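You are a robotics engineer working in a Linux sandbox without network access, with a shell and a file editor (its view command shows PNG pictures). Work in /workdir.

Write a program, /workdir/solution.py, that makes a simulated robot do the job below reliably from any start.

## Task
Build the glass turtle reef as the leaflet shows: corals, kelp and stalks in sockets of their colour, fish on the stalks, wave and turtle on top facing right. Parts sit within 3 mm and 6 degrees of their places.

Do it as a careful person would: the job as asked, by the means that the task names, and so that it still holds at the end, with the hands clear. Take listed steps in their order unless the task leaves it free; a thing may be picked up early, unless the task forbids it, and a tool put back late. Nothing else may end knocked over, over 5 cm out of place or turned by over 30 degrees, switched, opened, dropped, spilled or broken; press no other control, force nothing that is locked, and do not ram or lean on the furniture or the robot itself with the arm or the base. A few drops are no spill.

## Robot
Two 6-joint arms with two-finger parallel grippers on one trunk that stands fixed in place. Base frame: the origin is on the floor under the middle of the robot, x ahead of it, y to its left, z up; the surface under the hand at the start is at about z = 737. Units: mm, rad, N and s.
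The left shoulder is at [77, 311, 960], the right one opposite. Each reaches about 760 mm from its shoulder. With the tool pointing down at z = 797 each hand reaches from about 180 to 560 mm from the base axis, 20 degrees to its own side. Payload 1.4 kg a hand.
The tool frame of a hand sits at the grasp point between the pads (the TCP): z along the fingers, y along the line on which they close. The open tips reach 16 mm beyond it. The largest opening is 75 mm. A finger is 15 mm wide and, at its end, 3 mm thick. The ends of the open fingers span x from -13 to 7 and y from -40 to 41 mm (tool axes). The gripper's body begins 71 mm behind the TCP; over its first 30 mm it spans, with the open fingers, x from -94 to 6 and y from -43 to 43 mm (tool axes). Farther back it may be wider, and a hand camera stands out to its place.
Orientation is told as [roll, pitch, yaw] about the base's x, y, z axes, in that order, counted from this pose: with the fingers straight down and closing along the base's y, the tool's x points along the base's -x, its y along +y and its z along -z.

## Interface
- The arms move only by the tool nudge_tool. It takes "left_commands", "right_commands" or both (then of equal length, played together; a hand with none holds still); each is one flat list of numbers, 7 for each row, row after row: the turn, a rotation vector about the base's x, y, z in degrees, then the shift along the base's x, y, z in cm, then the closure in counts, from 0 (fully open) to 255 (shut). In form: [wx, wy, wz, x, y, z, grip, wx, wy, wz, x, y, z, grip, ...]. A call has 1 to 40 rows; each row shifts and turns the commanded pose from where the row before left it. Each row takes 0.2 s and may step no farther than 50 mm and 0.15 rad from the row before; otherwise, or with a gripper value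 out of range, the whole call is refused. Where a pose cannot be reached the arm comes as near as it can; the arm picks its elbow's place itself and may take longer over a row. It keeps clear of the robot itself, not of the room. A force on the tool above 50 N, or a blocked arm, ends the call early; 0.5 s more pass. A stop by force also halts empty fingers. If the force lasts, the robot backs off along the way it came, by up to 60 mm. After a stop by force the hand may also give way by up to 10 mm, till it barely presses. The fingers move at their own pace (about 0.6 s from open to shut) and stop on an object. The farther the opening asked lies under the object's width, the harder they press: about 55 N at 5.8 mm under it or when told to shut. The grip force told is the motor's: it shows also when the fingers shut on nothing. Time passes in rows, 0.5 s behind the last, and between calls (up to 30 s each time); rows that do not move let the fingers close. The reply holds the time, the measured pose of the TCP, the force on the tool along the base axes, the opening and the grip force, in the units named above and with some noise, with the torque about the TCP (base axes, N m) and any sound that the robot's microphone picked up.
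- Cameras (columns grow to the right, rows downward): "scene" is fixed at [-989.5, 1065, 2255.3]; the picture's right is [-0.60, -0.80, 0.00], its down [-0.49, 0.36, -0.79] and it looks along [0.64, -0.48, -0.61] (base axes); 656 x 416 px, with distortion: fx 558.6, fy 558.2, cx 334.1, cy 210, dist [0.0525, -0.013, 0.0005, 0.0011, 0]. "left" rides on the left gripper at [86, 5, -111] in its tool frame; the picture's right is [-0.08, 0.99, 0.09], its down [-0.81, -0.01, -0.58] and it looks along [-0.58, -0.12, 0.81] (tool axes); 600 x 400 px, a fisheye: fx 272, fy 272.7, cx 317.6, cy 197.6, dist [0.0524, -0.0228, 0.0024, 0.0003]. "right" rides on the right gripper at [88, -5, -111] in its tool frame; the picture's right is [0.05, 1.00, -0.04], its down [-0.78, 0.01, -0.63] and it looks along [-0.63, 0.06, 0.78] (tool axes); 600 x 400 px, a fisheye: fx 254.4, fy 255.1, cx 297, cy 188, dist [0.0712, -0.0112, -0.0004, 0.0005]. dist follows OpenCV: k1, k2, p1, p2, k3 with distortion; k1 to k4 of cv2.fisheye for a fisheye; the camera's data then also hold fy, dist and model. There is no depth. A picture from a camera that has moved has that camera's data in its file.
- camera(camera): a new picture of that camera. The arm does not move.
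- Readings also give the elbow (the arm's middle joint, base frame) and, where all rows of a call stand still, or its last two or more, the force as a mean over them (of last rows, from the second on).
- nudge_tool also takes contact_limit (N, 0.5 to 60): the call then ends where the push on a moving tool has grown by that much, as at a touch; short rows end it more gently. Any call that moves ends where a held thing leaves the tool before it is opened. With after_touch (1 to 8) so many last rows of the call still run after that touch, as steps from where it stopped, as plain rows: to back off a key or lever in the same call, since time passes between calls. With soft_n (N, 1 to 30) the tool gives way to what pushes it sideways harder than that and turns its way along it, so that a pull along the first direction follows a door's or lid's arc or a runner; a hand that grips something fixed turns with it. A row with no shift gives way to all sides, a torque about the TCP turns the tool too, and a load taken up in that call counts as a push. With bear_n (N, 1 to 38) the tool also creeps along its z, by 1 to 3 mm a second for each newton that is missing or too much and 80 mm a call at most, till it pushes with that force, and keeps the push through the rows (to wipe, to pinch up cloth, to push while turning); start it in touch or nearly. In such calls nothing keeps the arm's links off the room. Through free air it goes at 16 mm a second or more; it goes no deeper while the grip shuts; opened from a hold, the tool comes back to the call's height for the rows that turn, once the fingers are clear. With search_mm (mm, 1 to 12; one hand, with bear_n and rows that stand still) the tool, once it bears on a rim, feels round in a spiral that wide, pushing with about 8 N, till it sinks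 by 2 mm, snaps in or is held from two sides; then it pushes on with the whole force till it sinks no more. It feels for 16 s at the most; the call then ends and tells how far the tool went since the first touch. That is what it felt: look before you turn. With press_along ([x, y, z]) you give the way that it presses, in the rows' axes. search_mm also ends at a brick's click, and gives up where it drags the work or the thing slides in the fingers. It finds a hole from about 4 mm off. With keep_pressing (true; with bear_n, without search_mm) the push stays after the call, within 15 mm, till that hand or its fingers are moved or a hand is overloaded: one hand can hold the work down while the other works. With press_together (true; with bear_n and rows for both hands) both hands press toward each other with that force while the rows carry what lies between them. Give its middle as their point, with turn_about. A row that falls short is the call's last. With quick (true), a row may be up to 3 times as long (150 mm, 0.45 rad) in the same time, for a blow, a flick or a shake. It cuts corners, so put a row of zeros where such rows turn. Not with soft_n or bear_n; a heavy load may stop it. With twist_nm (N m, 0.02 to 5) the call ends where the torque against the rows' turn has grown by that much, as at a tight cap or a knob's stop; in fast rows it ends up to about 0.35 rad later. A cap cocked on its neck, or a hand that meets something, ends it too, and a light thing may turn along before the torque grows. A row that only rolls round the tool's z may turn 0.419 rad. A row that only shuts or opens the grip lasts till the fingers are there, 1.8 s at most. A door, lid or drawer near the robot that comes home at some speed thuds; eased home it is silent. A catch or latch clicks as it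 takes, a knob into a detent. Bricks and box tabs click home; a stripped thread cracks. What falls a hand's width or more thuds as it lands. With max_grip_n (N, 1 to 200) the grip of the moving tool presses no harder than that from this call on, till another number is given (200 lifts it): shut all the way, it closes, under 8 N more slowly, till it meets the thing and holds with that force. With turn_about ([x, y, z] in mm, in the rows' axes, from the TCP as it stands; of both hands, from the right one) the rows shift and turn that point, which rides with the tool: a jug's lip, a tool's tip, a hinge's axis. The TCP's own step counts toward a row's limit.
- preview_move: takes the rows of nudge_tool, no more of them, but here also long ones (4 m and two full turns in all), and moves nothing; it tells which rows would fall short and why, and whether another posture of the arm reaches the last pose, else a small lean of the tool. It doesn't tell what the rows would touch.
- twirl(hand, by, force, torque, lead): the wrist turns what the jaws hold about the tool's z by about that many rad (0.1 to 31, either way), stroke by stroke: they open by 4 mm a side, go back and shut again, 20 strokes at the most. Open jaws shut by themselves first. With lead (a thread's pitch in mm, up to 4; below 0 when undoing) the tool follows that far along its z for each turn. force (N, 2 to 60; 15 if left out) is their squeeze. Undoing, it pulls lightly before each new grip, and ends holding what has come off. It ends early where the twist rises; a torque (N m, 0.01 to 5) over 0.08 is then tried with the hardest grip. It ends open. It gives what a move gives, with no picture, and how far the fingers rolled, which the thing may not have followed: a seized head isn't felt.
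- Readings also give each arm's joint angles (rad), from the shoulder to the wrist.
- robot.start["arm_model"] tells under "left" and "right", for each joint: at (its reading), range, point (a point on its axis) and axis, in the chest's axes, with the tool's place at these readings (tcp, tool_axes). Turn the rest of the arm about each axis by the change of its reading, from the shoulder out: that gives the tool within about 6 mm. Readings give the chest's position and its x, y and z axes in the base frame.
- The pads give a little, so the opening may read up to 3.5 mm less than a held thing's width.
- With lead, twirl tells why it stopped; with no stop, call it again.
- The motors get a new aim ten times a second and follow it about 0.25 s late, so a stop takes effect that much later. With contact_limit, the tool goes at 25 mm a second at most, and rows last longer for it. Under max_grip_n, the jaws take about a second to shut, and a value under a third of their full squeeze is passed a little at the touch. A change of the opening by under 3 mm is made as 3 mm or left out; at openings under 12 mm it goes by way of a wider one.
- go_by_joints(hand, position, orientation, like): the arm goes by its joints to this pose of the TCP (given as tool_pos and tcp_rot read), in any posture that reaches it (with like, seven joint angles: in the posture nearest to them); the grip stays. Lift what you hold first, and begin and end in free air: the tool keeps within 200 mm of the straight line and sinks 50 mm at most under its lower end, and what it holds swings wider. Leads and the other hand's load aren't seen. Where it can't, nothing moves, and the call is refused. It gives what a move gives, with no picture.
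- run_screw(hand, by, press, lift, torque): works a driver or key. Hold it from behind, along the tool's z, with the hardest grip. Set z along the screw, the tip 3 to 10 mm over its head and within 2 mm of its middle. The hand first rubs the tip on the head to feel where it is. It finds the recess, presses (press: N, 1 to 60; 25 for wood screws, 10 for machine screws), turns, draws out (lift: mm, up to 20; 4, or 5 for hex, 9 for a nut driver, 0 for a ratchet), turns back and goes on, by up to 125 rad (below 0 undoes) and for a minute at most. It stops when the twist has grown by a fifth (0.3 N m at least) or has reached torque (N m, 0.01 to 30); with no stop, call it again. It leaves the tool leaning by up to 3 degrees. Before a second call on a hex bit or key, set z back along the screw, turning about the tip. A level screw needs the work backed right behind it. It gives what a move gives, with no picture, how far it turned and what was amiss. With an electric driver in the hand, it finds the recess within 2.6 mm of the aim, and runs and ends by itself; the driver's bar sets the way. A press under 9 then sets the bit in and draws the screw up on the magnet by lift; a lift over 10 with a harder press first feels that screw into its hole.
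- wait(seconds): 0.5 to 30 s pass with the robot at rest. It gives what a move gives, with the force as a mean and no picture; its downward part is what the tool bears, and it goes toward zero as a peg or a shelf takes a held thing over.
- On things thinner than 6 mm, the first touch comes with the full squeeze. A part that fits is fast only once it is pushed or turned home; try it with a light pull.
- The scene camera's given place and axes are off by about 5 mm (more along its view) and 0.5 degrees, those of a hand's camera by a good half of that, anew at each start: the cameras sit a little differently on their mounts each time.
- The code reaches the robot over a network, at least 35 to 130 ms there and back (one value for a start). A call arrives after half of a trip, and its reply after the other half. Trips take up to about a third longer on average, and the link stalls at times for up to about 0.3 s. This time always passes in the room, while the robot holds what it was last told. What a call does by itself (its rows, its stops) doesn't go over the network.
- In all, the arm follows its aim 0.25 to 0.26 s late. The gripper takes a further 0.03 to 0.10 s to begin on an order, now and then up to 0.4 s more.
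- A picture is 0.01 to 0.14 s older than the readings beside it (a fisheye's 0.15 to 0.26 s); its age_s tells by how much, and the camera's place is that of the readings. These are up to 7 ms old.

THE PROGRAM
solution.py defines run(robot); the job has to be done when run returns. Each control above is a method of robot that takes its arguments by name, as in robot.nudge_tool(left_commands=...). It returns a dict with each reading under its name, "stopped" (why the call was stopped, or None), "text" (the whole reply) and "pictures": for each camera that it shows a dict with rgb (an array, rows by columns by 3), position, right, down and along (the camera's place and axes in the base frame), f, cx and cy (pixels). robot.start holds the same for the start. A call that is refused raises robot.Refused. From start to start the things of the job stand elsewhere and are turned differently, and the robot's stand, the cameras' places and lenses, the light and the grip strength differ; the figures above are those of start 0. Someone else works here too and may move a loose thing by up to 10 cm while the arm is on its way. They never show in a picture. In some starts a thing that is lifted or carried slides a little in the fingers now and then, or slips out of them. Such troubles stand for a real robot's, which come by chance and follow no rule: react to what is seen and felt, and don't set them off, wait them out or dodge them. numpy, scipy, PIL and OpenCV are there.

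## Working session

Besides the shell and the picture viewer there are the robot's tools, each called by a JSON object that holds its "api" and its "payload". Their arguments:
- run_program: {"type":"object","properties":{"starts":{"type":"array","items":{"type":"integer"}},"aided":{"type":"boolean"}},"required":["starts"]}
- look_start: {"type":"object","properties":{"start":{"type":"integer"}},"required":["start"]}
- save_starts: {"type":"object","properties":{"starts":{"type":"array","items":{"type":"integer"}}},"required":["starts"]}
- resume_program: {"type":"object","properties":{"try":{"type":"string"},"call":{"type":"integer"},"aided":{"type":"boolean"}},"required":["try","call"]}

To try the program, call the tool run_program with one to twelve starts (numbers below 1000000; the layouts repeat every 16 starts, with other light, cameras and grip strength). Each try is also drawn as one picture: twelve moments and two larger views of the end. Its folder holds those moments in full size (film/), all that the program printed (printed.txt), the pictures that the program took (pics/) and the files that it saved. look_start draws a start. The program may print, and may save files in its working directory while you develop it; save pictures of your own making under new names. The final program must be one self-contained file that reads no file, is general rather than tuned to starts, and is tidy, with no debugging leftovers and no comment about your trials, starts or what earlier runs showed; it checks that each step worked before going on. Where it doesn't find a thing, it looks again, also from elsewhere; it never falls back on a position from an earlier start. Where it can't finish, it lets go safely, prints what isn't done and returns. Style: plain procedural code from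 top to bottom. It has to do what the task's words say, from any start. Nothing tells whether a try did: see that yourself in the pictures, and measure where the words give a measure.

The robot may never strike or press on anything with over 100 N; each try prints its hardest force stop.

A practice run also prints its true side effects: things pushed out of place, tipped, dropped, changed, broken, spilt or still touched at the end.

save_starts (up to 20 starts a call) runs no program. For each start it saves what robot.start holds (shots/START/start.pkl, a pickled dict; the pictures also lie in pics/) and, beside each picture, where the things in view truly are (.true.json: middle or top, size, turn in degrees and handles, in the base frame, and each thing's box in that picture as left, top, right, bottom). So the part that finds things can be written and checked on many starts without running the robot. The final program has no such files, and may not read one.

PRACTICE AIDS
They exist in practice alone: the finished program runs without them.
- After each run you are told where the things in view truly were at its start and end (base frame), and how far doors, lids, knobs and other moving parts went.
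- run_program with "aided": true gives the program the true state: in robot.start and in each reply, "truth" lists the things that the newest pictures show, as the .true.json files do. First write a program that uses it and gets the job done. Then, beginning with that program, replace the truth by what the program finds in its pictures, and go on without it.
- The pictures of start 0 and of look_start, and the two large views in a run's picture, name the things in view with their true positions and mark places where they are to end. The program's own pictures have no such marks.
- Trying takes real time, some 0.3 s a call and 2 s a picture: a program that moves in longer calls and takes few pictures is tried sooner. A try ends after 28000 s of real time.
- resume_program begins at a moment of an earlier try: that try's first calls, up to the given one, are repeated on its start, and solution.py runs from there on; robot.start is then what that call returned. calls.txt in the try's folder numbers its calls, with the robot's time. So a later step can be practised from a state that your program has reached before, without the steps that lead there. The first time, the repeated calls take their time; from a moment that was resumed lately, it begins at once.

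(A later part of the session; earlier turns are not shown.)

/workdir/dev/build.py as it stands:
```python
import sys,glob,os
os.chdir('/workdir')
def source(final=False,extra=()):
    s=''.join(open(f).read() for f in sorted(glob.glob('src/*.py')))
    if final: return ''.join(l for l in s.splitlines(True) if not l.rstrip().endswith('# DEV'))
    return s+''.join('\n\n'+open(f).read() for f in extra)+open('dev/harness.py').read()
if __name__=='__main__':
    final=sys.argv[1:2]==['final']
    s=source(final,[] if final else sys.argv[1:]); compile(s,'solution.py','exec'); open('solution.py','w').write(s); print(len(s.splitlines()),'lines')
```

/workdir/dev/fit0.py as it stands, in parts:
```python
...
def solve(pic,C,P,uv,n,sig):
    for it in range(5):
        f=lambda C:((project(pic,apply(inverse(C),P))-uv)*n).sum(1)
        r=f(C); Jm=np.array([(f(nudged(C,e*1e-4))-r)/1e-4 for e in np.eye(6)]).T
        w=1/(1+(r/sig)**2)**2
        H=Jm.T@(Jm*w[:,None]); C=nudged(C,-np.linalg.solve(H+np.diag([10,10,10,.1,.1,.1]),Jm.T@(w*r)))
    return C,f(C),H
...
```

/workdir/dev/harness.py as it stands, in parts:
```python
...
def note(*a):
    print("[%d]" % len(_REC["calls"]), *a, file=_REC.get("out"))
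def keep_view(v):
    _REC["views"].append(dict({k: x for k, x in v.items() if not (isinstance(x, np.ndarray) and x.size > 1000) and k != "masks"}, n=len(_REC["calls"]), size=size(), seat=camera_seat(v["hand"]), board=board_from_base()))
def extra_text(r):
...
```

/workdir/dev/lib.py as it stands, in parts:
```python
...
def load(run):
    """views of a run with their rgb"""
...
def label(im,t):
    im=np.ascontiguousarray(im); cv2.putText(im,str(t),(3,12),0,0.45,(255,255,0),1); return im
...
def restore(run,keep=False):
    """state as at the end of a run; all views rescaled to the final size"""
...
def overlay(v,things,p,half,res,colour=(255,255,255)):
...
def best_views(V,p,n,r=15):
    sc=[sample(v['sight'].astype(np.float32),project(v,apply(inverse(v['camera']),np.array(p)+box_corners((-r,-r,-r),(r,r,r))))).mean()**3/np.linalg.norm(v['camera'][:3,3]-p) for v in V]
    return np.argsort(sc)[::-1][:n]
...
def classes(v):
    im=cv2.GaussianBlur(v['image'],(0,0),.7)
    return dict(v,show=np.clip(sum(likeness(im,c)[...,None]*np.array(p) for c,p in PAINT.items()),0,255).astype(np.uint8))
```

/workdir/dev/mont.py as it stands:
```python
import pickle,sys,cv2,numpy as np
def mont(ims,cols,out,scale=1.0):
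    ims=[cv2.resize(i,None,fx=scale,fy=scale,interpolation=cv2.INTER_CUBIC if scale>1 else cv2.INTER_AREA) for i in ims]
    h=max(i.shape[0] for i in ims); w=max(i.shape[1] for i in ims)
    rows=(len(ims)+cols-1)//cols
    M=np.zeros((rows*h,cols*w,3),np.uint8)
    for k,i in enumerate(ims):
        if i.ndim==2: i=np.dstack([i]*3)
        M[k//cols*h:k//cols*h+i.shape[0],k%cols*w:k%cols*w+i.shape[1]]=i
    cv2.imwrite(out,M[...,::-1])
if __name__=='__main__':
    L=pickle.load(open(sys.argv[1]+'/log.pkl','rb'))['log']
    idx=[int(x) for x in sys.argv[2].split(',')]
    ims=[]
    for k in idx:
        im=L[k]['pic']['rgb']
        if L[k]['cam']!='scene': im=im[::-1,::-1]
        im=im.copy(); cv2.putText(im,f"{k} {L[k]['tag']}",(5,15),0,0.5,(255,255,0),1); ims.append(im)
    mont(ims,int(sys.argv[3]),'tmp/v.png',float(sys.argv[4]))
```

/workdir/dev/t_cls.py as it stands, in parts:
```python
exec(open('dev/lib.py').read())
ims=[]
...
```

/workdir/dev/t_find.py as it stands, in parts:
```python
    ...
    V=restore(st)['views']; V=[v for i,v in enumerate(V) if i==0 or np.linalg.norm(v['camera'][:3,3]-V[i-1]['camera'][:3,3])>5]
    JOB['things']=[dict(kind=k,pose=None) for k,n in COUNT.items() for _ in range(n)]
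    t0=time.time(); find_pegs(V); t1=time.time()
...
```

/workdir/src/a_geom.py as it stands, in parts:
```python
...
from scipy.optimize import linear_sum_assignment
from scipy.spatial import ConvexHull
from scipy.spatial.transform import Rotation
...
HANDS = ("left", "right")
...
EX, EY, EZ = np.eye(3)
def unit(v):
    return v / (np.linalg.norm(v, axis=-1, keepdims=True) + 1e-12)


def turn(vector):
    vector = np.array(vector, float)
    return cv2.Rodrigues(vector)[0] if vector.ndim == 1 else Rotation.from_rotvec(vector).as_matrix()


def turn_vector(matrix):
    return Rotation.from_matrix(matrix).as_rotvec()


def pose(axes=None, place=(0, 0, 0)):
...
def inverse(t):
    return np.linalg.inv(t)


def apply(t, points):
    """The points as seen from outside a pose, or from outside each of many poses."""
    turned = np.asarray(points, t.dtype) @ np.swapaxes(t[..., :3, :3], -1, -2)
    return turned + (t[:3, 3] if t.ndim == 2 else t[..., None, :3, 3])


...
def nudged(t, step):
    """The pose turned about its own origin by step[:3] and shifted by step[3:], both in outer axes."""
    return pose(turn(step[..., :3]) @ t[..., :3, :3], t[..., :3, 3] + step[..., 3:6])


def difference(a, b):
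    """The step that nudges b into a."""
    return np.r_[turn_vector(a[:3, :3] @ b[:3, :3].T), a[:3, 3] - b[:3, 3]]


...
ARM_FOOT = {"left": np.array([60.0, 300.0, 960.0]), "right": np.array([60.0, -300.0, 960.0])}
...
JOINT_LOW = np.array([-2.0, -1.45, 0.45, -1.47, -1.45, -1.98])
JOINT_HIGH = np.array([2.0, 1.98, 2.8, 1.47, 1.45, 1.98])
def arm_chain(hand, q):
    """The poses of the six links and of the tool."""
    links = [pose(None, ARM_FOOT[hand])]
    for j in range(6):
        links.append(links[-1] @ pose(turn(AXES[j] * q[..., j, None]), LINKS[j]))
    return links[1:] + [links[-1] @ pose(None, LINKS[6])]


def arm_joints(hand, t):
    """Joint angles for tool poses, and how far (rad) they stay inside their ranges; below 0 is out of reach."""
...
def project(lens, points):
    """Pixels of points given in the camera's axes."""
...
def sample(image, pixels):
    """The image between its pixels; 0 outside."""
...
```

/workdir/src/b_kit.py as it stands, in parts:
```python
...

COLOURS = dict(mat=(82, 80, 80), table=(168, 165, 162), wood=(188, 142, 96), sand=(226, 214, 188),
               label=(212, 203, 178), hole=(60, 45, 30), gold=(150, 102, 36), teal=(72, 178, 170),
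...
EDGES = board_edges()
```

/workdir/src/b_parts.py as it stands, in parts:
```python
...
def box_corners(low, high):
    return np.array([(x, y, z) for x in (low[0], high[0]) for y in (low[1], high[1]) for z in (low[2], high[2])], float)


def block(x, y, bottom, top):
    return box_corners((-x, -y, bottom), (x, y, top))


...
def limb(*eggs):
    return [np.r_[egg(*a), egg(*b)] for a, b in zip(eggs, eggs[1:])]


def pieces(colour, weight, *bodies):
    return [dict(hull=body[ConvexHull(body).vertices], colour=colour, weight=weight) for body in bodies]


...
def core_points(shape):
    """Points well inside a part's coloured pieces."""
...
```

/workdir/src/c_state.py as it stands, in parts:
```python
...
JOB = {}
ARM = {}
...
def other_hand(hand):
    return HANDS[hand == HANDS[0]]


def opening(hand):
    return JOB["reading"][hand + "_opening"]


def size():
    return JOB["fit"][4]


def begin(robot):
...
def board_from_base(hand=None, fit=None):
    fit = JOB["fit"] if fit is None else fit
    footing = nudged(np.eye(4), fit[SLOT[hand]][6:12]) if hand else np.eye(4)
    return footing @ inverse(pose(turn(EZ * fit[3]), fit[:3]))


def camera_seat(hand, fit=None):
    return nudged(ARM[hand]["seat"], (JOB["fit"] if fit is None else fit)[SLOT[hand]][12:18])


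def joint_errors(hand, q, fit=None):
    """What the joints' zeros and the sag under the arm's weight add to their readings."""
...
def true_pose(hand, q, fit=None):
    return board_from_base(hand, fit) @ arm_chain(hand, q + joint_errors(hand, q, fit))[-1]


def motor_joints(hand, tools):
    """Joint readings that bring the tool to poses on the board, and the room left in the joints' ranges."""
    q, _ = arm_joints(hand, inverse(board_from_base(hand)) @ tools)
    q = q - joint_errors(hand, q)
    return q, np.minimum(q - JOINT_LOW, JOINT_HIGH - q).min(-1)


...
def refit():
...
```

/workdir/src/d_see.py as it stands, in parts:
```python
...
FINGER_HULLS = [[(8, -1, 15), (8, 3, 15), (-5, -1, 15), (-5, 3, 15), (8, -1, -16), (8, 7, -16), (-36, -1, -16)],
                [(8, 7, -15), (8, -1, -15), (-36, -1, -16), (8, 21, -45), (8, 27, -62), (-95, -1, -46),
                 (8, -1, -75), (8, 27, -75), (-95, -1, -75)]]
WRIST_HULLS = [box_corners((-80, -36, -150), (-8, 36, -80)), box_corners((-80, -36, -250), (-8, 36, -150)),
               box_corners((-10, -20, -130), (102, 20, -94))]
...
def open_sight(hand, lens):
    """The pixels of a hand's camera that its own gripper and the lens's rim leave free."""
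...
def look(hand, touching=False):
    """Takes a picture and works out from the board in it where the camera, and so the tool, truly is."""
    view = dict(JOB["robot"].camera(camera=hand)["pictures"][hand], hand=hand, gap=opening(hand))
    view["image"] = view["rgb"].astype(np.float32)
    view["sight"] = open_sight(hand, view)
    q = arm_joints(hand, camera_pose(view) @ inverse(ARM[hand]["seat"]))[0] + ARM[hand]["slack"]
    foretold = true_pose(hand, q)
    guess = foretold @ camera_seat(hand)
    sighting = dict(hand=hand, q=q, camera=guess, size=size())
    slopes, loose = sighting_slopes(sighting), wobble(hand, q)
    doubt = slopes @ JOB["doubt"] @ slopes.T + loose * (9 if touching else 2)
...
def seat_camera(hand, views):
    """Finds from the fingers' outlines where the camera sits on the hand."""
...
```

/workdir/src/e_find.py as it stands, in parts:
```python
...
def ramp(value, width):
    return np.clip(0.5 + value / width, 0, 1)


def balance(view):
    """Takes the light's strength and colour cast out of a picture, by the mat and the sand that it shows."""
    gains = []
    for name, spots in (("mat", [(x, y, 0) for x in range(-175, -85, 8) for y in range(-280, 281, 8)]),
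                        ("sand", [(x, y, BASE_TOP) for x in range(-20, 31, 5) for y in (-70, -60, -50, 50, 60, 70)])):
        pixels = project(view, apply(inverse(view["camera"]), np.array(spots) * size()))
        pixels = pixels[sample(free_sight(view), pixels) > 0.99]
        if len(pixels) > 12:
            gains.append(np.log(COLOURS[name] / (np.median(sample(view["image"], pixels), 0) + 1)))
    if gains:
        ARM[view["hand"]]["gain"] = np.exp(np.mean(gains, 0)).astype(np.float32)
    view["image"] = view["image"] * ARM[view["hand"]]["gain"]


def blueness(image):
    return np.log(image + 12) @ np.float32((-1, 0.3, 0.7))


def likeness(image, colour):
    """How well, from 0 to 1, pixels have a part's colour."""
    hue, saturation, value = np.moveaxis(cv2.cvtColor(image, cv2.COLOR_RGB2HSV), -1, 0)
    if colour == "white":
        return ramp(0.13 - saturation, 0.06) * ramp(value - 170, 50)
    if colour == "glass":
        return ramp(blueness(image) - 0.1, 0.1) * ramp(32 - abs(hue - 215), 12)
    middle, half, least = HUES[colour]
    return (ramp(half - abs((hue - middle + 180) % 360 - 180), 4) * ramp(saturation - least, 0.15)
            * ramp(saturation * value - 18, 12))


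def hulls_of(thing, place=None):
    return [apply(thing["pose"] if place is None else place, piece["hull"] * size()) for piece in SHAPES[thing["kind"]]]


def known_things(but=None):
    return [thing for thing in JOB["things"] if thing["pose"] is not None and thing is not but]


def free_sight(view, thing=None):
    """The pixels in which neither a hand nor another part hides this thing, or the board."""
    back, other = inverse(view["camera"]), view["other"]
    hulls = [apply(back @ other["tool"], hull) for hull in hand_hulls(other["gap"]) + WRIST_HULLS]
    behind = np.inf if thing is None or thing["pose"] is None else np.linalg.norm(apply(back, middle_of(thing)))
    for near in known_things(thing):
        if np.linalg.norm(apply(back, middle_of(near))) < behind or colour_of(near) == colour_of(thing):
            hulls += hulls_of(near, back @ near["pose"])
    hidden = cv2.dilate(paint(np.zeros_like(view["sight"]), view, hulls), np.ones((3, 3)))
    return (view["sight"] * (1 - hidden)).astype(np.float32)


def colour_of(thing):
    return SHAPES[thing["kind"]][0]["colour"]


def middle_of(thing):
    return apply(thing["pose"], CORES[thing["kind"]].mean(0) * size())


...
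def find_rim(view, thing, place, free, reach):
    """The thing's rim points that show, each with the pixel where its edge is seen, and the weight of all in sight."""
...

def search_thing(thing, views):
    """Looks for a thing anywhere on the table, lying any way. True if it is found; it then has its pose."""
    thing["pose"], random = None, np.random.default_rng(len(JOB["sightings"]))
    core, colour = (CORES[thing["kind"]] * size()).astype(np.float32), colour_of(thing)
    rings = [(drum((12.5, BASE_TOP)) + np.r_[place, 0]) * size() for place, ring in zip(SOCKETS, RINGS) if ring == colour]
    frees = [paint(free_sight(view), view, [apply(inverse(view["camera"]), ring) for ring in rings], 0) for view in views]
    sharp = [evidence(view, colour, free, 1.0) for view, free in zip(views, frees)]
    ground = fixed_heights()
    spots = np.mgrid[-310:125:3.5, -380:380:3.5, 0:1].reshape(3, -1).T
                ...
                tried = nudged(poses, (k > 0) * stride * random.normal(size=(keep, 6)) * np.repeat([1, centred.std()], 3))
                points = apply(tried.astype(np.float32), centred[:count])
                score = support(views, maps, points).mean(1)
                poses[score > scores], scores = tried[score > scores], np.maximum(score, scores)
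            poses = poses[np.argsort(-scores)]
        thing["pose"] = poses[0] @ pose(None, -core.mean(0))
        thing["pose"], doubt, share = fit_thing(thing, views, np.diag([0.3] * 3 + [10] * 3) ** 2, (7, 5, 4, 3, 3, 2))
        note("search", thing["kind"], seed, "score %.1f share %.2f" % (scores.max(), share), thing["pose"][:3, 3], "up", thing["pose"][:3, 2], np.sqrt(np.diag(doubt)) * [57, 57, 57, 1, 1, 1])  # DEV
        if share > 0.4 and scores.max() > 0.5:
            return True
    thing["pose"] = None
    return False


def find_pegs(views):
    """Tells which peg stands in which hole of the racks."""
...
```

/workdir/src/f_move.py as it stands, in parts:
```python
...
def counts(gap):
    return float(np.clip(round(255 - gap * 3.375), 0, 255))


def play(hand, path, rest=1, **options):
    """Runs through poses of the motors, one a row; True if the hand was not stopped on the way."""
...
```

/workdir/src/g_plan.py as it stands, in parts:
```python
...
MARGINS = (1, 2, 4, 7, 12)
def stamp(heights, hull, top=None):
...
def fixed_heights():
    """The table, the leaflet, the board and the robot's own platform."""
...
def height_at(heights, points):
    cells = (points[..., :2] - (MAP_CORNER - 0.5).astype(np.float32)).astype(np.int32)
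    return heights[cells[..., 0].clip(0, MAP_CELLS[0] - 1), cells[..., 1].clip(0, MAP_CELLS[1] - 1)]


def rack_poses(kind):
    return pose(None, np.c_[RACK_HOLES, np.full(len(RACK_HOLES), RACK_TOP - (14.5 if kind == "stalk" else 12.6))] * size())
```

View /workdir/tmp/m.png

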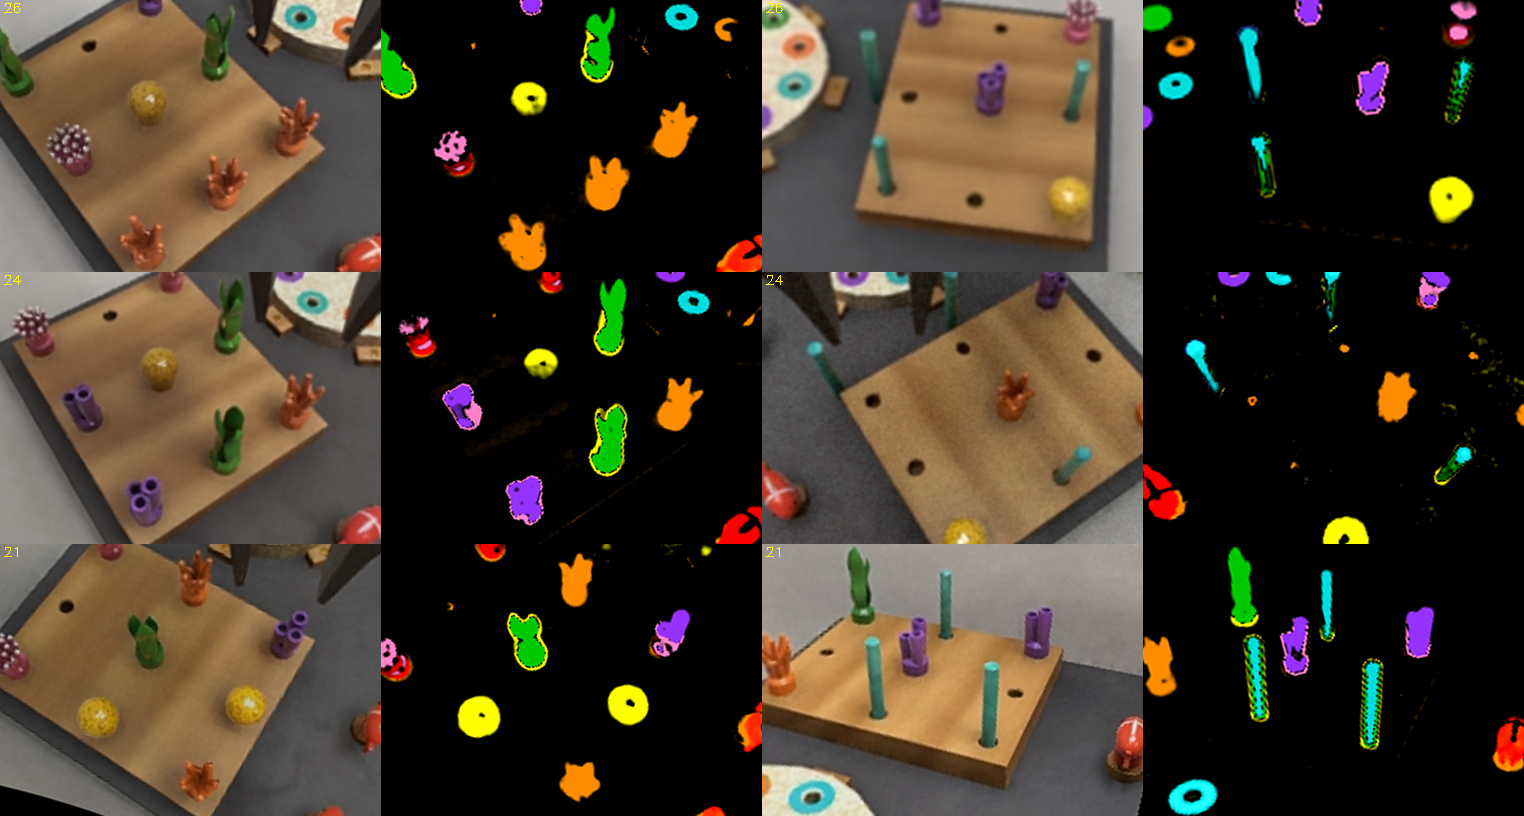

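```bash
cd /workdir; python3 - <<'EOF'
s=open('/workdir/src/b_parts.py').read()
a=s.index('HUES ='); b=s.index('BALL =')
s=s[:a]+'''HUES = dict(red=(4, 11, 0.5), orange=(18, 7, 0.52), yellow=(47, 10, 0.42), green=(98, 32, 0.25),
            teal=(158, 32, 0.12), purple=(290, 38, 0.2), pink=(344, 23, 0.17))
'''+s[b:]
open('/workdir/src/b_parts.py','w').write(s)
EOF
cat > dev/t2.py <<'EOF'
exec(open('dev/lib.py').read())
V=restore(26)['views']; ims=[]
src=build.source().split('def search_thing')[1].split('\ndef ')[0].replace('share > 0.4 and scores.max() > 0.5','True'); exec('def search_thing'+src)
t=dict(kind='wave',pose=None); JOB['things']=[t]; search_thing(t,V); p=middle_of(t)
for i in best_views(V,p,6): ims.append(label(overlay(V[i],[t],p,70,1.8),i))
for i in best_views(V,p,6): ims.append(overlay(classes(V[i]),[t],p,70,1.8))
t=dict(kind='turtle',pose=None); JOB['things']=[t]; search_thing(t,V); p=middle_of(t)
for i in best_views(V,p,6): ims.append(label(overlay(V[i],[t],p,56,2.25),i))
mont(ims,6,'tmp/m.png')
EOF
rm tmp/m.png; python3 dev/t2.py
```

```text
[0] search wave [-198.   61.   11.] score -0.4 share 0.21 [-203.09   26.99    5.94] up [-0.07  0.97  0.24] [0.42 0.51 0.21 0.25 0.16 0.48]
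[0] search turtle [  1.5  173.    22.05] score -1.7 share 0.16 [ 34.83 181.01  39.79] up [-0.81  0.58 -0.04] [0.42 0.49 0.51 0.27 0.37 0.43]
```

View /workdir/tmp/m.png

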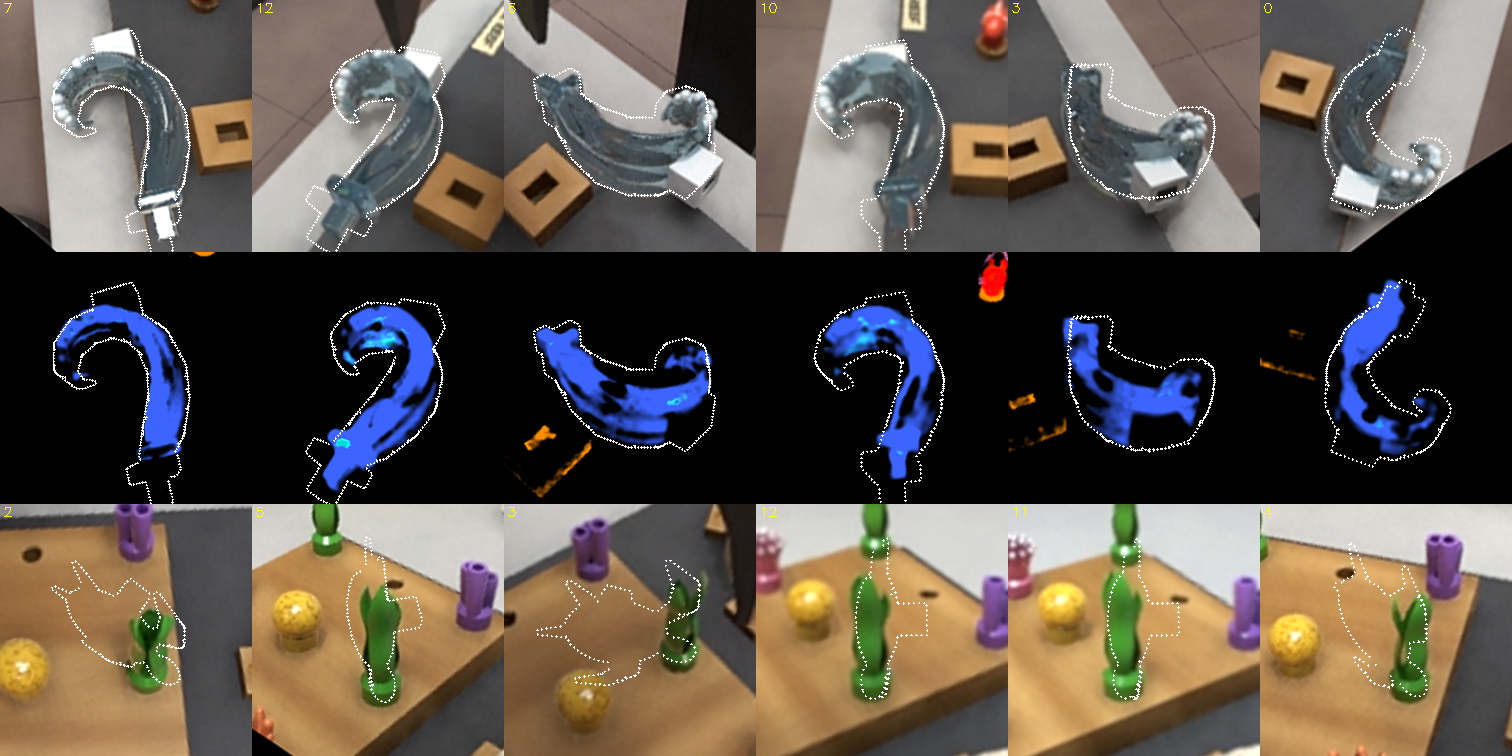

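```bash
cd /workdir; python3 -c "
exec(open('dev/lib.py').read())
ims=[cv2.imread(f)[...,::-1] for f in (sorted(glob.glob('runs/010_start22/film/*'))[4],sorted(glob.glob('runs/010_start25/film/*'))[9])]
print(ims[0].shape, os.listdir('runs/010_start22/film'))
mont(ims,2,'tmp/m.png',700/ims[0].shape[1])"
```

```text
(400, 640, 3) ['03_24s.png', '09_72s.png', '07_52s.png', '01_6s.png', '10_80s.png', '04_31s.png', '02_11s.png', '08_58s.png', '00_0s.png', '06_45s.png', '11_84s.png', '05_37s.png']
```

View /workdir/tmp/m.png

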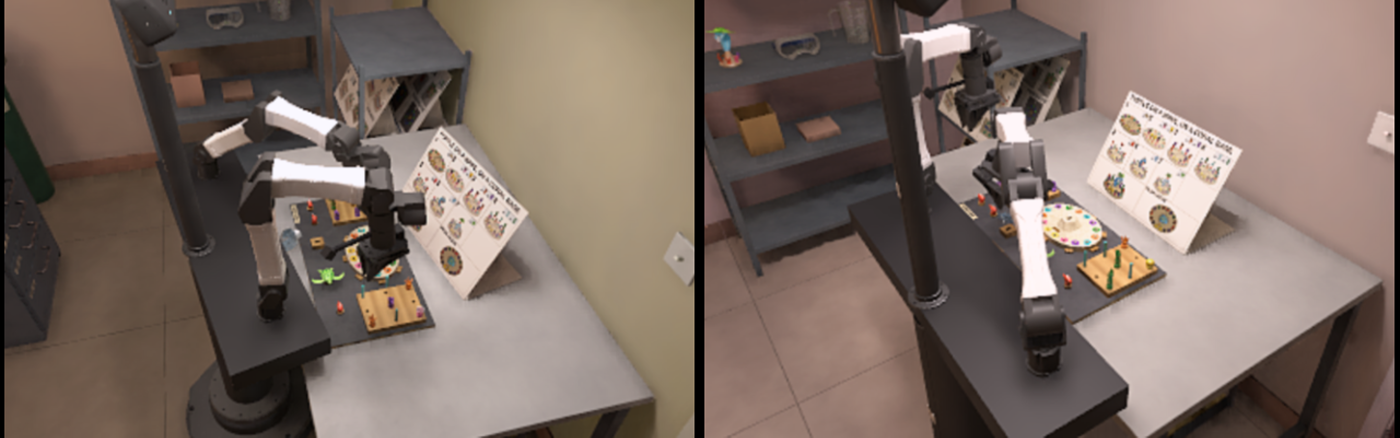

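```bash
cd /workdir; python3 - <<'EOF'
s=open('/workdir/src/g_plan.py').read()
a=s.index('def rack_poses')
rack=s[a:]
s=s[:a]+'''def obstacles(but=None):
    """Height maps of all that stands about, widened by each of the margins."""
    heights = fixed_heights()
    for thing in known_things(but):
        if not thing["hand"]:
            for hull in hulls_of(thing):
                stamp(heights, hull)
    if any(thing["pose"] is None and thing["kind"] == "wave" for thing in JOB["things"]):
        heights = np.maximum(heights, 130)
    return [cv2.dilate(heights, (np.hypot(*np.mgrid[-m:m + 1, -m:m + 1]) < m + 0.5).astype(np.uint8)) for m in MARGINS]


def skin(hull, pitch):
    """Points all over a convex body, about a pitch apart."""
    shares = np.mgrid[0:41, 0:41].reshape(2, -1).T / 40
    shares = np.c_[shares, 1 - shares.sum(1)][shares.sum(1) <= 1]
    points = np.vstack([shares @ hull[face] for face in ConvexHull(hull).simplices])
    points = points[np.argsort(-np.linalg.norm(points - hull.mean(0), axis=1))]
    return np.r_[hull, points[np.unique((points // pitch).astype(int) @ (1, 1000, 1000000), return_index=True)[1]]]


FINGER_SKIN = np.r_[skin(np.array(FINGER_HULLS[0], float), 3.5), skin(np.array(FINGER_HULLS[1], float), 8)]
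BODY_SKIN = np.vstack([skin(hull, 10) for hull in (box_corners((-97, -50, -90), (11, 50, -46)), WRIST_HULLS[2])]
                      + [skin(hull, 20) for hull in WRIST_HULLS[:2]])
LINK_SKINS = {1: skin(block(40, 45, 100, 300), 40), 2: skin(box_corners((-95, -40, 0), (-25, 40, 280)), 35),
              3: skin(box_corners((-110, -36, 0), (30, 36, 110)), 25)}


def hand_skin(gap, load=None):
    """Points all over the hand, and over the load that it holds, in the tool's axes."""
    finger = FINGER_SKIN + EY * gap / 2
    return np.vstack([finger, finger * (1, -1, 1), BODY_SKIN] + ([] if load is None else [load]))


def load_skin(hand):
    thing = ARM[hand]["held"]
    return thing and np.vstack([skin(hull, 6) for hull in hulls_of(thing, thing["seat"])])


def arm_skin(hand, q, points):
    """Points on the board that cover an arm at these joint readings, with these points of its tool."""
    links = [(board_from_base(hand) @ link).astype(np.float32) for link in arm_chain(hand, q + joint_errors(hand, q))]
    return np.concatenate([apply(links[k], cloud) for k, cloud in {6: points, **LINK_SKINS}.items()], -2)


def clearance(maps, points, above):
    """For each cloud of points, how many of the margins it keeps while it stays this far above everything."""
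    level = np.zeros(len(points), int)
    for k, heights in enumerate(maps):
        still = level == k
        level[still] += (points[still, :, 2] - above > height_at(heights, points[still])).all(1)
    return level


def joints_now(hand):
    return arm_joints(hand, ARM[hand]["command"])[0]


def arm_tree(hand):
    return cKDTree(arm_skin(hand, joints_now(hand), hand_skin(opening(hand), load_skin(hand))[::3]))


def apart(tree, points):
    """How far each cloud of points stays from the other arm."""
    return np.minimum(tree.query(points[:, ::7], distance_upper_bound=60)[0].min(1), 60)


def joint_path(hand, stops):
    """Joint readings from stop to stop, close enough together for a row each."""
    path = []
    for a, b in zip(stops, stops[1:]):
        tools = arm_chain(hand, np.linspace(a, b, 9))[-1]
        steps = inverse(tools[:-1]) @ tools[1:]
        rows = max(np.linalg.norm(steps[:, :3, 3], axis=1).max() / 24,
                   np.linalg.norm(turn_vector(steps[:, :3, :3]), axis=1).max() / 0.11)
        path += list(np.linspace(a, b, int(8 * rows) + 2)[1:])
    return np.array(path)


def route(hand, goal, maps):
    """A way by the joints that keeps above the things and off the other arm, or None."""
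    start, tree, random = joints_now(hand), arm_tree(other_hand(hand)), np.random.default_rng(0)
    points, best, least = hand_skin(opening(hand), load_skin(hand)), None, np.inf
    ends = clearance(maps, arm_skin(hand, np.array([start, goal]), points), 3)
    for k in range(90):
        vias = np.array([start, goal]) - np.array([0, 0.12, 0.04, 0, 0, 0]) * min(k, 3)
        if k > 3:
            vias += random.normal(size=(2, 6)) * (0.25, 0.25, 0.25, 0.4, 0.3, 0.3)
        stops = np.r_[[start], np.clip(vias, JOINT_LOW + 0.02, JOINT_HIGH - 0.02), [goal]] if k else [start, goal]
        path = joint_path(hand, stops)
        cloud = arm_skin(hand, np.r_[path, (path + np.r_[[start], path[:-1]]) / 2], points)
        level = clearance(maps, cloud, 12)
        tight = level < 3
        cost = 0.1 * len(path) + ((len(maps) - level) ** 2).sum() / 10
        if (cost < least and (clearance(maps, cloud[tight], 2) >= min(3, *ends)).all()
                and apart(tree, cloud[1:len(path)]).min(initial=60) > 25):
            best, least = path, cost
        if best is not None and (k >= 3 and least < 0.1 * len(best) + 6 or k >= 30 or least <= 0.1 * len(best)):
            break
    note("route", hand, k, "%.1f" % least, None if best is None else len(best), ends)  # DEV
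    return best


def travel(hand, goal, rest=3, may_park=True):
    """Takes an arm to these joint readings; the other arm makes way if it has to. True if it got there."""
    maps = obstacles()
    there = arm_skin(hand, np.linspace(joints_now(hand), goal, 6)[1:], hand_skin(60, load_skin(hand)))
    if may_park and apart(arm_tree(other_hand(hand)), there).min() < 45:
        park(other_hand(hand))
    path = route(hand, goal, maps)
    return path is not None and play(hand, arm_chain(hand, path)[-1], rest)


def park(hand):
    return travel(hand, np.array([0.7 if hand == "left" else -0.7, -0.2, 1.7, 1.1, 0, 0]), 0, False)


def viewpoint(hand, spot, distance, earlier=(), thing=None, slope=0.9):
    """Joint readings from which the hand's camera sees a spot well, from another side than the earlier views."""
    random, count, seat = np.random.default_rng(len(JOB["sightings"])), 12000, camera_seat(hand)
    toward = apply(inverse(board_from_base(hand)), spot) - ARM_FOOT[hand]
    q = random.uniform((-0.9, 0, 1.5, -0.1, -1.2, -1.95), (0.9, 0, 1.5, 2.2, 1.2, 1.95), (count, 6))
    q[:, 0] += np.arctan2(toward[1], toward[0])
    tools = true_pose(hand, q)
    aims = unit(np.c_[random.uniform((-0.5, -0.5), (-0.25, 0.5), (count, 2)), np.ones(count)])
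    sights = (tools[:, :3, :3] @ aims[..., None])[..., 0]
    ranges = distance * (1 + 1.5 * random.random(count) ** 2)
    tools[:, :3, 3] = spot - sights * ranges[:, None] - tools[:, :3, :3] @ seat[:3, 3]
    q, room = motor_joints(hand, tools)
    pixels = project(ARM[hand]["lens"], apply(inverse(tools @ seat), EDGES[::16, :3] * size()))
    board = sample(open_sight(hand, ARM[hand]["lens"]).astype(np.float32), pixels).mean(1)
    cost = (2 * np.log(ranges) + 1.5 * (np.arcsin(-sights[:, 2]) - slope) ** 2 - 3 * np.minimum(board, 0.4)
            + 0.1 * abs(q - joints_now(hand)).sum(1) + 0.5 * abs(aims[:, 1]))
    for view in earlier:
        cost += 2 * (sights @ unit(spot - view["camera"][:3, 3])) ** 4
    order = np.argsort(cost)
    maps, tree, points = obstacles(), arm_tree(other_hand(hand)), hand_skin(opening(hand))[::2]
    screens = obstacles(thing)[0] if thing else fixed_heights()
    for some in np.array_split(order[room[order] > 0.05][:1200], 12):
        cloud = arm_skin(hand, q[some].reshape(-1, 6), points)
        lines = spot - sights[some, None] * np.arange(15, distance, 6)[:, None]
        good = ((clearance(maps[-1:], cloud, 20) > 0) & (apart(tree, cloud) > 50) & (clearance([screens], lines, 0) > 0)
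                & (tree.query(lines[:, 3:], distance_upper_bound=14)[0].min(1) > 14))
        if good.any():
            return q[some[good.argmax()]]
    return None


def look_at(hand, spot, distance, earlier=(), thing=None, slope=0.9):
    """A list with a picture of a spot by this hand, or an empty one if it can't get a view of it."""
    goal = viewpoint(hand, np.asarray(spot, float), distance, earlier, thing, slope)
    return [look(hand)] if goal is not None and travel(hand, goal, may_park=False) else []


def nearer_hand(spot):
    return HANDS[int(apply(inverse(board_from_base()), spot)[1] < 0)]


'''+rack
open('/workdir/src/g_plan.py','w').write(s)
s=open('/workdir/src/a_geom.py').read()
s=s.replace("import ConvexHull","import ConvexHull, cKDTree")
open('/workdir/src/a_geom.py','w').write(s)
s=open('/workdir/src/c_state.py').read()
s=s.replace('''    q, _ = arm_joints(hand, inverse(board_from_base(hand)) @ tools)
''','''    q = arm_joints(hand, inverse(board_from_base(hand)) @ tools)[0]
''')
open('/workdir/src/c_state.py','w').write(s)
s=open('/workdir/src/e_find.py').read()
s=s.replace("ramp(blueness(image) - 0.1, 0.1) * ramp(32 - abs(hue - 215), 12)","ramp(blueness(image) - 0.065, 0.07) * ramp(42 - abs(hue - 212), 12)")
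s=s.replace('''    if gains:
        ARM[view["hand"]]["gain"] = np.exp(np.mean(gains, 0)).astype(np.float32)
    view["image"] = view["image"] * ARM[view["hand"]]["gain"]
''','''    if gains:
        ARM[view["hand"]]["gain"] = np.exp(gains[0] - gains[0].mean() + np.mean(gains)).astype(np.float32)
    view["image"] = view["image"] * ARM[view["hand"]]["gain"]
''')
s=s.replace("colour_of(near) == colour_of(thing):","thing and colour_of(near) == colour_of(thing):")
open('/workdir/src/e_find.py','w').write(s)
s=open('/workdir/src/b_kit.py').read()
s=s.replace("mat=(82, 80, 80)","mat=(81, 80, 80)")
open('/workdir/src/b_kit.py','w').write(s)
EOF
cat > src/h_survey.py <<'EOF'


# ---------------------------------------------------------------- the first look round


def find_board():
    """Raises both hands and looks from there until each has seen the board."""
    refit()
    for hand, side in zip(HANDS, (1, -1)):
        ARM[hand]["grip"] = counts(20)
        lookout = np.array([-0.3 * side, 0.15, 1.55, 1.1, 0, 0.1 * side])
        play(hand, arm_chain(hand, joint_path(hand, [joints_now(hand), lookout]))[-1], 3)
    views = {}
    for change in ((0, 0, 0, 0, 0, 0), (0.2, 0.1, -0.2, 0, 0, 0.3), (-0.15, -0.1, 0, 0.2, 0, -0.3)):
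        for hand, side in zip(HANDS, (1, -1)):
            if hand not in views or not views[hand]["located"]:
                goal = joints_now(hand) + np.array(change) * (side, 1, 1, 1, side, side)
                if any(change):
                    play(hand, arm_chain(hand, joint_path(hand, [joints_now(hand), goal]))[-1], 3)
                views[hand] = look(hand)
    return [view for view in views.values() if view["located"]]


def look_round(views):
    """Each hand looks at its rack and at the front of the mat from several sides."""
    for hand, side in zip(HANDS, (1, -1)):
        park(other_hand(hand))
        own = []
        for spot, gap in (((0, 200 * side, 20), 60), ((-40, 200 * side, 20), 25), ((0, 0, 20), 45),
                          ((-170, 80 + 40 * side, 20), 15), ((-170, 20 + 60 * side, 20), 35)):
            ARM[hand]["grip"] = counts(gap)
            own += look_at(hand, spot, 270, own[-1:])
        seat_camera(hand, own)
        views += [view for view in own if view["located"]]
    for view in views:
        view["camera"] = pose(view["camera"][:3, :3], view["camera"][:3, 3] * size() / view["size"])
    return views
EOF
python3 - <<'EOF'
s=open('/workdir/src/d_see.py').read()
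s=s.replace("hand=hand, gap=opening(hand))","hand=hand, gap=opening(hand), size=size())")
open('/workdir/src/d_see.py','w').write(s)
s=open('/workdir/dev/harness.py').read()
s=s.replace("size=size(), ","")
open('/workdir/dev/harness.py','w').write(s)
EOF
cat > dev/x_scan.py <<'EOF'
def run(robot):
    begin(robot)
    JOB['things']=[dict(kind=k,pose=None,hand=None) for k,n in dict(anemone=2,brain=2,staghorn=3,sponge=3,stalk=3,kelp=2,fish=3,wave=1,turtle=1).items() for _ in range(n)]
    V = look_round(find_board())
    find_pegs(V)
    for t in JOB['things']:
        if t['pose'] is None: search_thing(t, V)
    for k,n,d in (('wave',6,150),('turtle',5,140),('fish',5,110),('anemone',2,110),('brain',2,110),('staghorn',2,110),('sponge',2,110),('kelp',2,110),('stalk',2,110)):
        ts=[t for t in known_things() if t['kind']==k]
        if not ts: continue
        t=min(ts,key=lambda t:t['pose'][0,3]+.1*abs(t['pose'][1,3])); p=middle_of(t); W=[]
        for i in range(n):
            hand=nearer_hand(p) if i<n/2+.5 or k not in ('wave','turtle') else other_hand(nearer_hand(p))
            if abs(joints_now(other_hand(hand))[0])<.69 or abs(joints_now(other_hand(hand))[5])>.01: park(other_hand(hand))
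            W+=look_at(hand,p,d,W,t,(0.3,0.4,1.3)[i%3])
            note('view',k,W[-1]['camera'][:3,3]-p if W else None)
EOF
python3 dev/build.py dev/x_scan.py; sed -i 's/dict(kind=k,pose=None)/dict(kind=k,pose=None,hand=None)/' dev/t_find.py;  python3 dev/t_find.py 17 23 22; cat > dev/t3.py <<'EOF'
exec(open('dev/lib.py').read())
import time
V=restore(23)['views']; JOB['things']=pickle.load(open('tmp/things23.pkl','rb'))
for k in ('wave','turtle','fish'):
    t=[t for t in known_things() if t['kind']==k][0]; p=middle_of(t); h=nearer_hand(p)
    t0=time.time(); q=viewpoint(h,p,130,(),t,.3); t1=time.time(); print(q,(true_pose(h,q)@camera_seat(h))[:3,3]-p); route(h,q,obstacles()); print(t1-t0,time.time()-t1)
EOF
python3 dev/t3.py
```

```text
1169 lines
17 time 0.4 6.1 missing ['stalk', 'wave'] err [ 1.47  1.5   6.63 99.  ]
23 time 0.3 5.1 missing ['wave'] err [1.67 1.74 1.79 5.95]
22 time 0.4 4.4 missing ['staghorn'] err [ 1.72  1.87  8.25 99.  ]Traceback (most recent call last):
  File "/workdir/dev/t3.py", line 5, in <module>
    t=[t for t in known_things() if t['kind']==k][0]; p=middle_of(t); h=nearer_hand(p)
      ~~~~~~~~~~~~~~~~~~~~~~~~~~~~~~~~~~~~~~~~~~~^^^
IndexError: list index out of range
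```

```bash
cd /workdir; cat > dev/shapefit.py <<'EOF'
exec(open('dev/lib.py').read())
from scipy.optimize import least_squares
def signed(view,local,bodies,px):
    d=np.full(len(px),1e9)
    for b in bodies:
        p=project(view,apply(local,b)); r=p[cv2.convexHull(p.astype(np.float32),returnPoints=False)[:,0]]
        n=unit(np.roll(r,-1,0)-r)[:,::-1]*(1,-1)
        d=np.minimum(d,(px@n.T-(r*n).sum(1)).max(1))
    return d
def fit_shape(kind,make,p0,sig,cases,reaches=(8,6,5,4,3,3,3),tilt=None):
    """cases: dicts with V, thing, size, fit, things; make(p)->pieces"""
    p=np.array(p0,float); sig=np.broadcast_to(sig,p.shape)
    for c in cases: c['pose0']=c['thing']['pose'].copy()
    for reach in reaches:
        SHAPES[kind]=make(p); n=len(p); N=n+6*len(cases)
        H=np.zeros((N,N)); g=np.zeros(N); H[:n,:n]=np.diag(sig**-2.); g[:n]=(p-p0)/sig**2; stats=[]
        B=[[q['hull'] for q in make(p+.05*np.eye(n+1)[k,:n])] for k in range(n+1)]
        for i,c in enumerate(cases):
            JOB['fit']=c['fit']; JOB['things']=c['things']; t=c['thing']; s=size(); idx=np.r_[:n,n+6*i:n+6*i+6]; a=b=0
            hold=np.array(c.get('doubt',[.3]*3+[10]*3))**-2.
            H[idx[n:],idx[n:]]+=hold; g[idx[n:]]+=hold*difference(t['pose'],c['pose0'])
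            for v in c['V']:
                rows,e=find_rim(v,t,t['pose'],free_sight(v,t),reach); b+=e
                if len(rows)<5: continue
                px=rows[:,6:]; back=inverse(v['camera']); S=np.diag([s,s,s,1])
                r=signed(v,back@t['pose']@S,B[n],px); a+=rows[abs(r)<1.3,5].sum()
                J=[(signed(v,back@t['pose']@S,B[k],px)-r)/.05 for k in range(n)]
                J+=[(signed(v,back@nudged(t['pose'],e*np.eye(6)[k])@S,B[n],px)-r)/e for k,e in enumerate([.001]*3+[.05]*3)]
                J=np.array(J).T; w=1/(1+(r/(.6*reach))**2)**2/(.7*reach)**2
                H[np.ix_(idx,idx)]+=J.T@(J*w[:,None]); g[idx]+=J.T@(w*r)
            stats.append(a/(b+1))
        d=-np.linalg.solve(H,g); p+=d[:n]
        for i,c in enumerate(cases): c['thing']['pose']=nudged(c['thing']['pose'],d[n+6*i:n+6*i+6])
        print(reach,np.array(stats),'step %.2f'%abs(d[:n]).max())
    SHAPES[kind]=make(p)
    return p
def loose_search(t,V):
    src=build.source().split('def search_thing')[1].split('\ndef ')[0]
    import re
    d={}; exec('def f'+re.sub(r'if share > .*:','if True:',src),globals(),d); d['f'](t,V)
EOF
cat > dev/sf_wave.py <<'EOF'
exec(open('dev/shapefit.py').read())
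E=np.array([(-2.9,26,9.2,12),(-9.1,37.3,10.5,15),(-15.3,51.9,10.2,20),(-17.7,66.8,9.8,22),(-14.5,82.3,9,22),(-5.2,93.7,8,22),(7.5,99.4,7,21),(20.9,98.2,6,20),(32.1,90.8,5,17),(36,79.8,4,14),(30.3,70.7,2.5,11),(23,70,1,7)])*[.93,.94,.88,1]
def make(p):
    e=p[:48].reshape(-1,4); tx,ty,tz,fx,fy,fz=p[48:]
    body=limb(*[(x,0,z,a,b,a if k else 4) for k,(x,z,a,b) in enumerate(e)])
    return pieces('glass',1,block(tx,ty,0,tz),block(fx,fy,tz,fz),*body)+pieces('white',0,block(11,9.7,94,112))
p0=np.r_[E.ravel(),4.3,7,13.5,11,11.5,21]
SHAPES['wave']=make(p0); CORES['wave']=core_points(SHAPES['wave']); cases=[]
for st in (16,17,19,23,26,30,28,22):
    V=restore(st)['views']; V=[v for i,v in enumerate(V) if i>1 and np.linalg.norm(v['camera'][:3,3]-V[i-1]['camera'][:3,3])>5]
    t=dict(kind='wave',pose=None,hand=None); JOB['things']=[t]; loose_search(t,V)
    cases.append(dict(V=[V[i] for i in best_views(V,middle_of(t),7)],thing=t,fit=JOB['fit'],things=[t]))
    if st in (23,28):
        a=np.arctan2(*t['pose'][1::-1,0]); t['pose']=pose(turn(EZ*a),t['pose'][:3,3]*[1,1,0]); cases[-1]['doubt']=[1e-4,1e-4,.3,10,10,.01]
p=fit_shape('wave',make,p0,np.r_[np.tile([2,2,1.5,3],12),1,1,1,1.5,2,1.5],cases)
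print(p[:48].reshape(-1,4).round(1).tolist(),p[48:])
ims=[]
for c in cases[2:5]:
    JOB['fit']=c['fit']; t=c['thing']
    for v in c['V'][:6]: ims.append(overlay(v,[t],middle_of(t),70,1.8))
mont(ims,6,'tmp/m.png')
EOF
rm tmp/m.png; time python3 dev/sf_wave.py
```

```text
[0] search wave [-114.   47.   18.] score 2.2 share 0.34 [-152.96   28.41   11.86] up [0.67 0.72 0.17] [0.29 0.38 0.15 0.14 0.1  0.31]
[0] search wave [-152.5    1.5   18. ] score 4.2 share 0.49 [-138.4   -19.53   15.38] up [-0.58  0.81  0.11] [0.25 0.25 0.12 0.09 0.11 0.24]
[0] search wave [-12.5   92.5   23.66] score -6.5 share 0.06 [61.62 93.78 84.83] up [-0.57  0.1  -0.81] [1.47 1.62 2.24 1.65 3.51 1.98]
[0] search wave [-187.5   96.    18. ] score -0.3 share 0.29 [-181.19   87.96    2.6 ] up [-0.02 -0.02  1.  ] [0.18 0.22 0.36 0.26 0.22 0.16]
[0] search wave [-198.   61.   18.] score 4.0 share 0.40 [-199.33   35.18   13.7 ] up [-0.13  0.98  0.13] [0.21 0.29 0.12 0.11 0.11 0.27]
[0] search wave [-159.5  -12.5   18. ] score 1.1 share 0.10 [-144.99  -30.39  -66.45] up [0.11 0.24 0.96] [0.56 0.69 0.67 0.92 0.87 0.39]
[0] search wave [-212.   134.5   29.5] score 2.7 share 0.26 [-229.48   80.34   99.86] up [ 0.2   0.68 -0.71] [0.16 0.26 0.33 0.22 0.18 0.21]
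[0] search wave [-222.5  103.     1.5] score 4.7 share 0.54 [-278.93   78.84    1.27] up [0.83 0.54 0.12] [0.33 0.3  0.21 0.18 0.18 0.32]
8 [0.33 0.44 0.07 0.23 0.42 0.11 0.04 0.51] step 2.21
6 [0.48 0.55 0.07 0.32 0.49 0.12 0.05 0.6 ] step 1.06
5 [0.5  0.58 0.07 0.33 0.51 0.13 0.05 0.65] step 0.68
4 [0.51 0.59 0.07 0.35 0.52 0.14 0.05 0.66] step 0.39
3 [0.51 0.61 0.07 0.35 0.53 0.15 0.05 0.67] step 0.57
3 [0.52 0.61 0.07 0.36 0.54 0.16 0.06 0.67] step 0.35
3 [0.52 0.62 0.08 0.37 0.53 0.16 0.05 0.66] step 0.39
[[-2.6, 23.6, 8.7, 12.6], [-7.9, 34.6, 10.0, 14.9], [-15.1, 50.0, 8.2, 19.6], [-16.7, 64.1, 7.1, 20.6], [-14.4, 76.4, 5.4, 22.4], [-5.3, 89.1, 3.7, 23.2], [6.3, 94.5, 4.1, 21.8], [20.5, 94.3, 3.0, 19.3], [31.2, 88.2, 3.3, 15.3], [34.7, 78.3, 1.5, 13.9], [30.3, 67.8, -0.1, 9.4], [23.2, 68.7, 0.9, 3.7]] [ 3.91  7.94 15.48  9.79 11.42 21.82]
real	0m27.476s
user	0m38.061s
sys	0m0.719s
```

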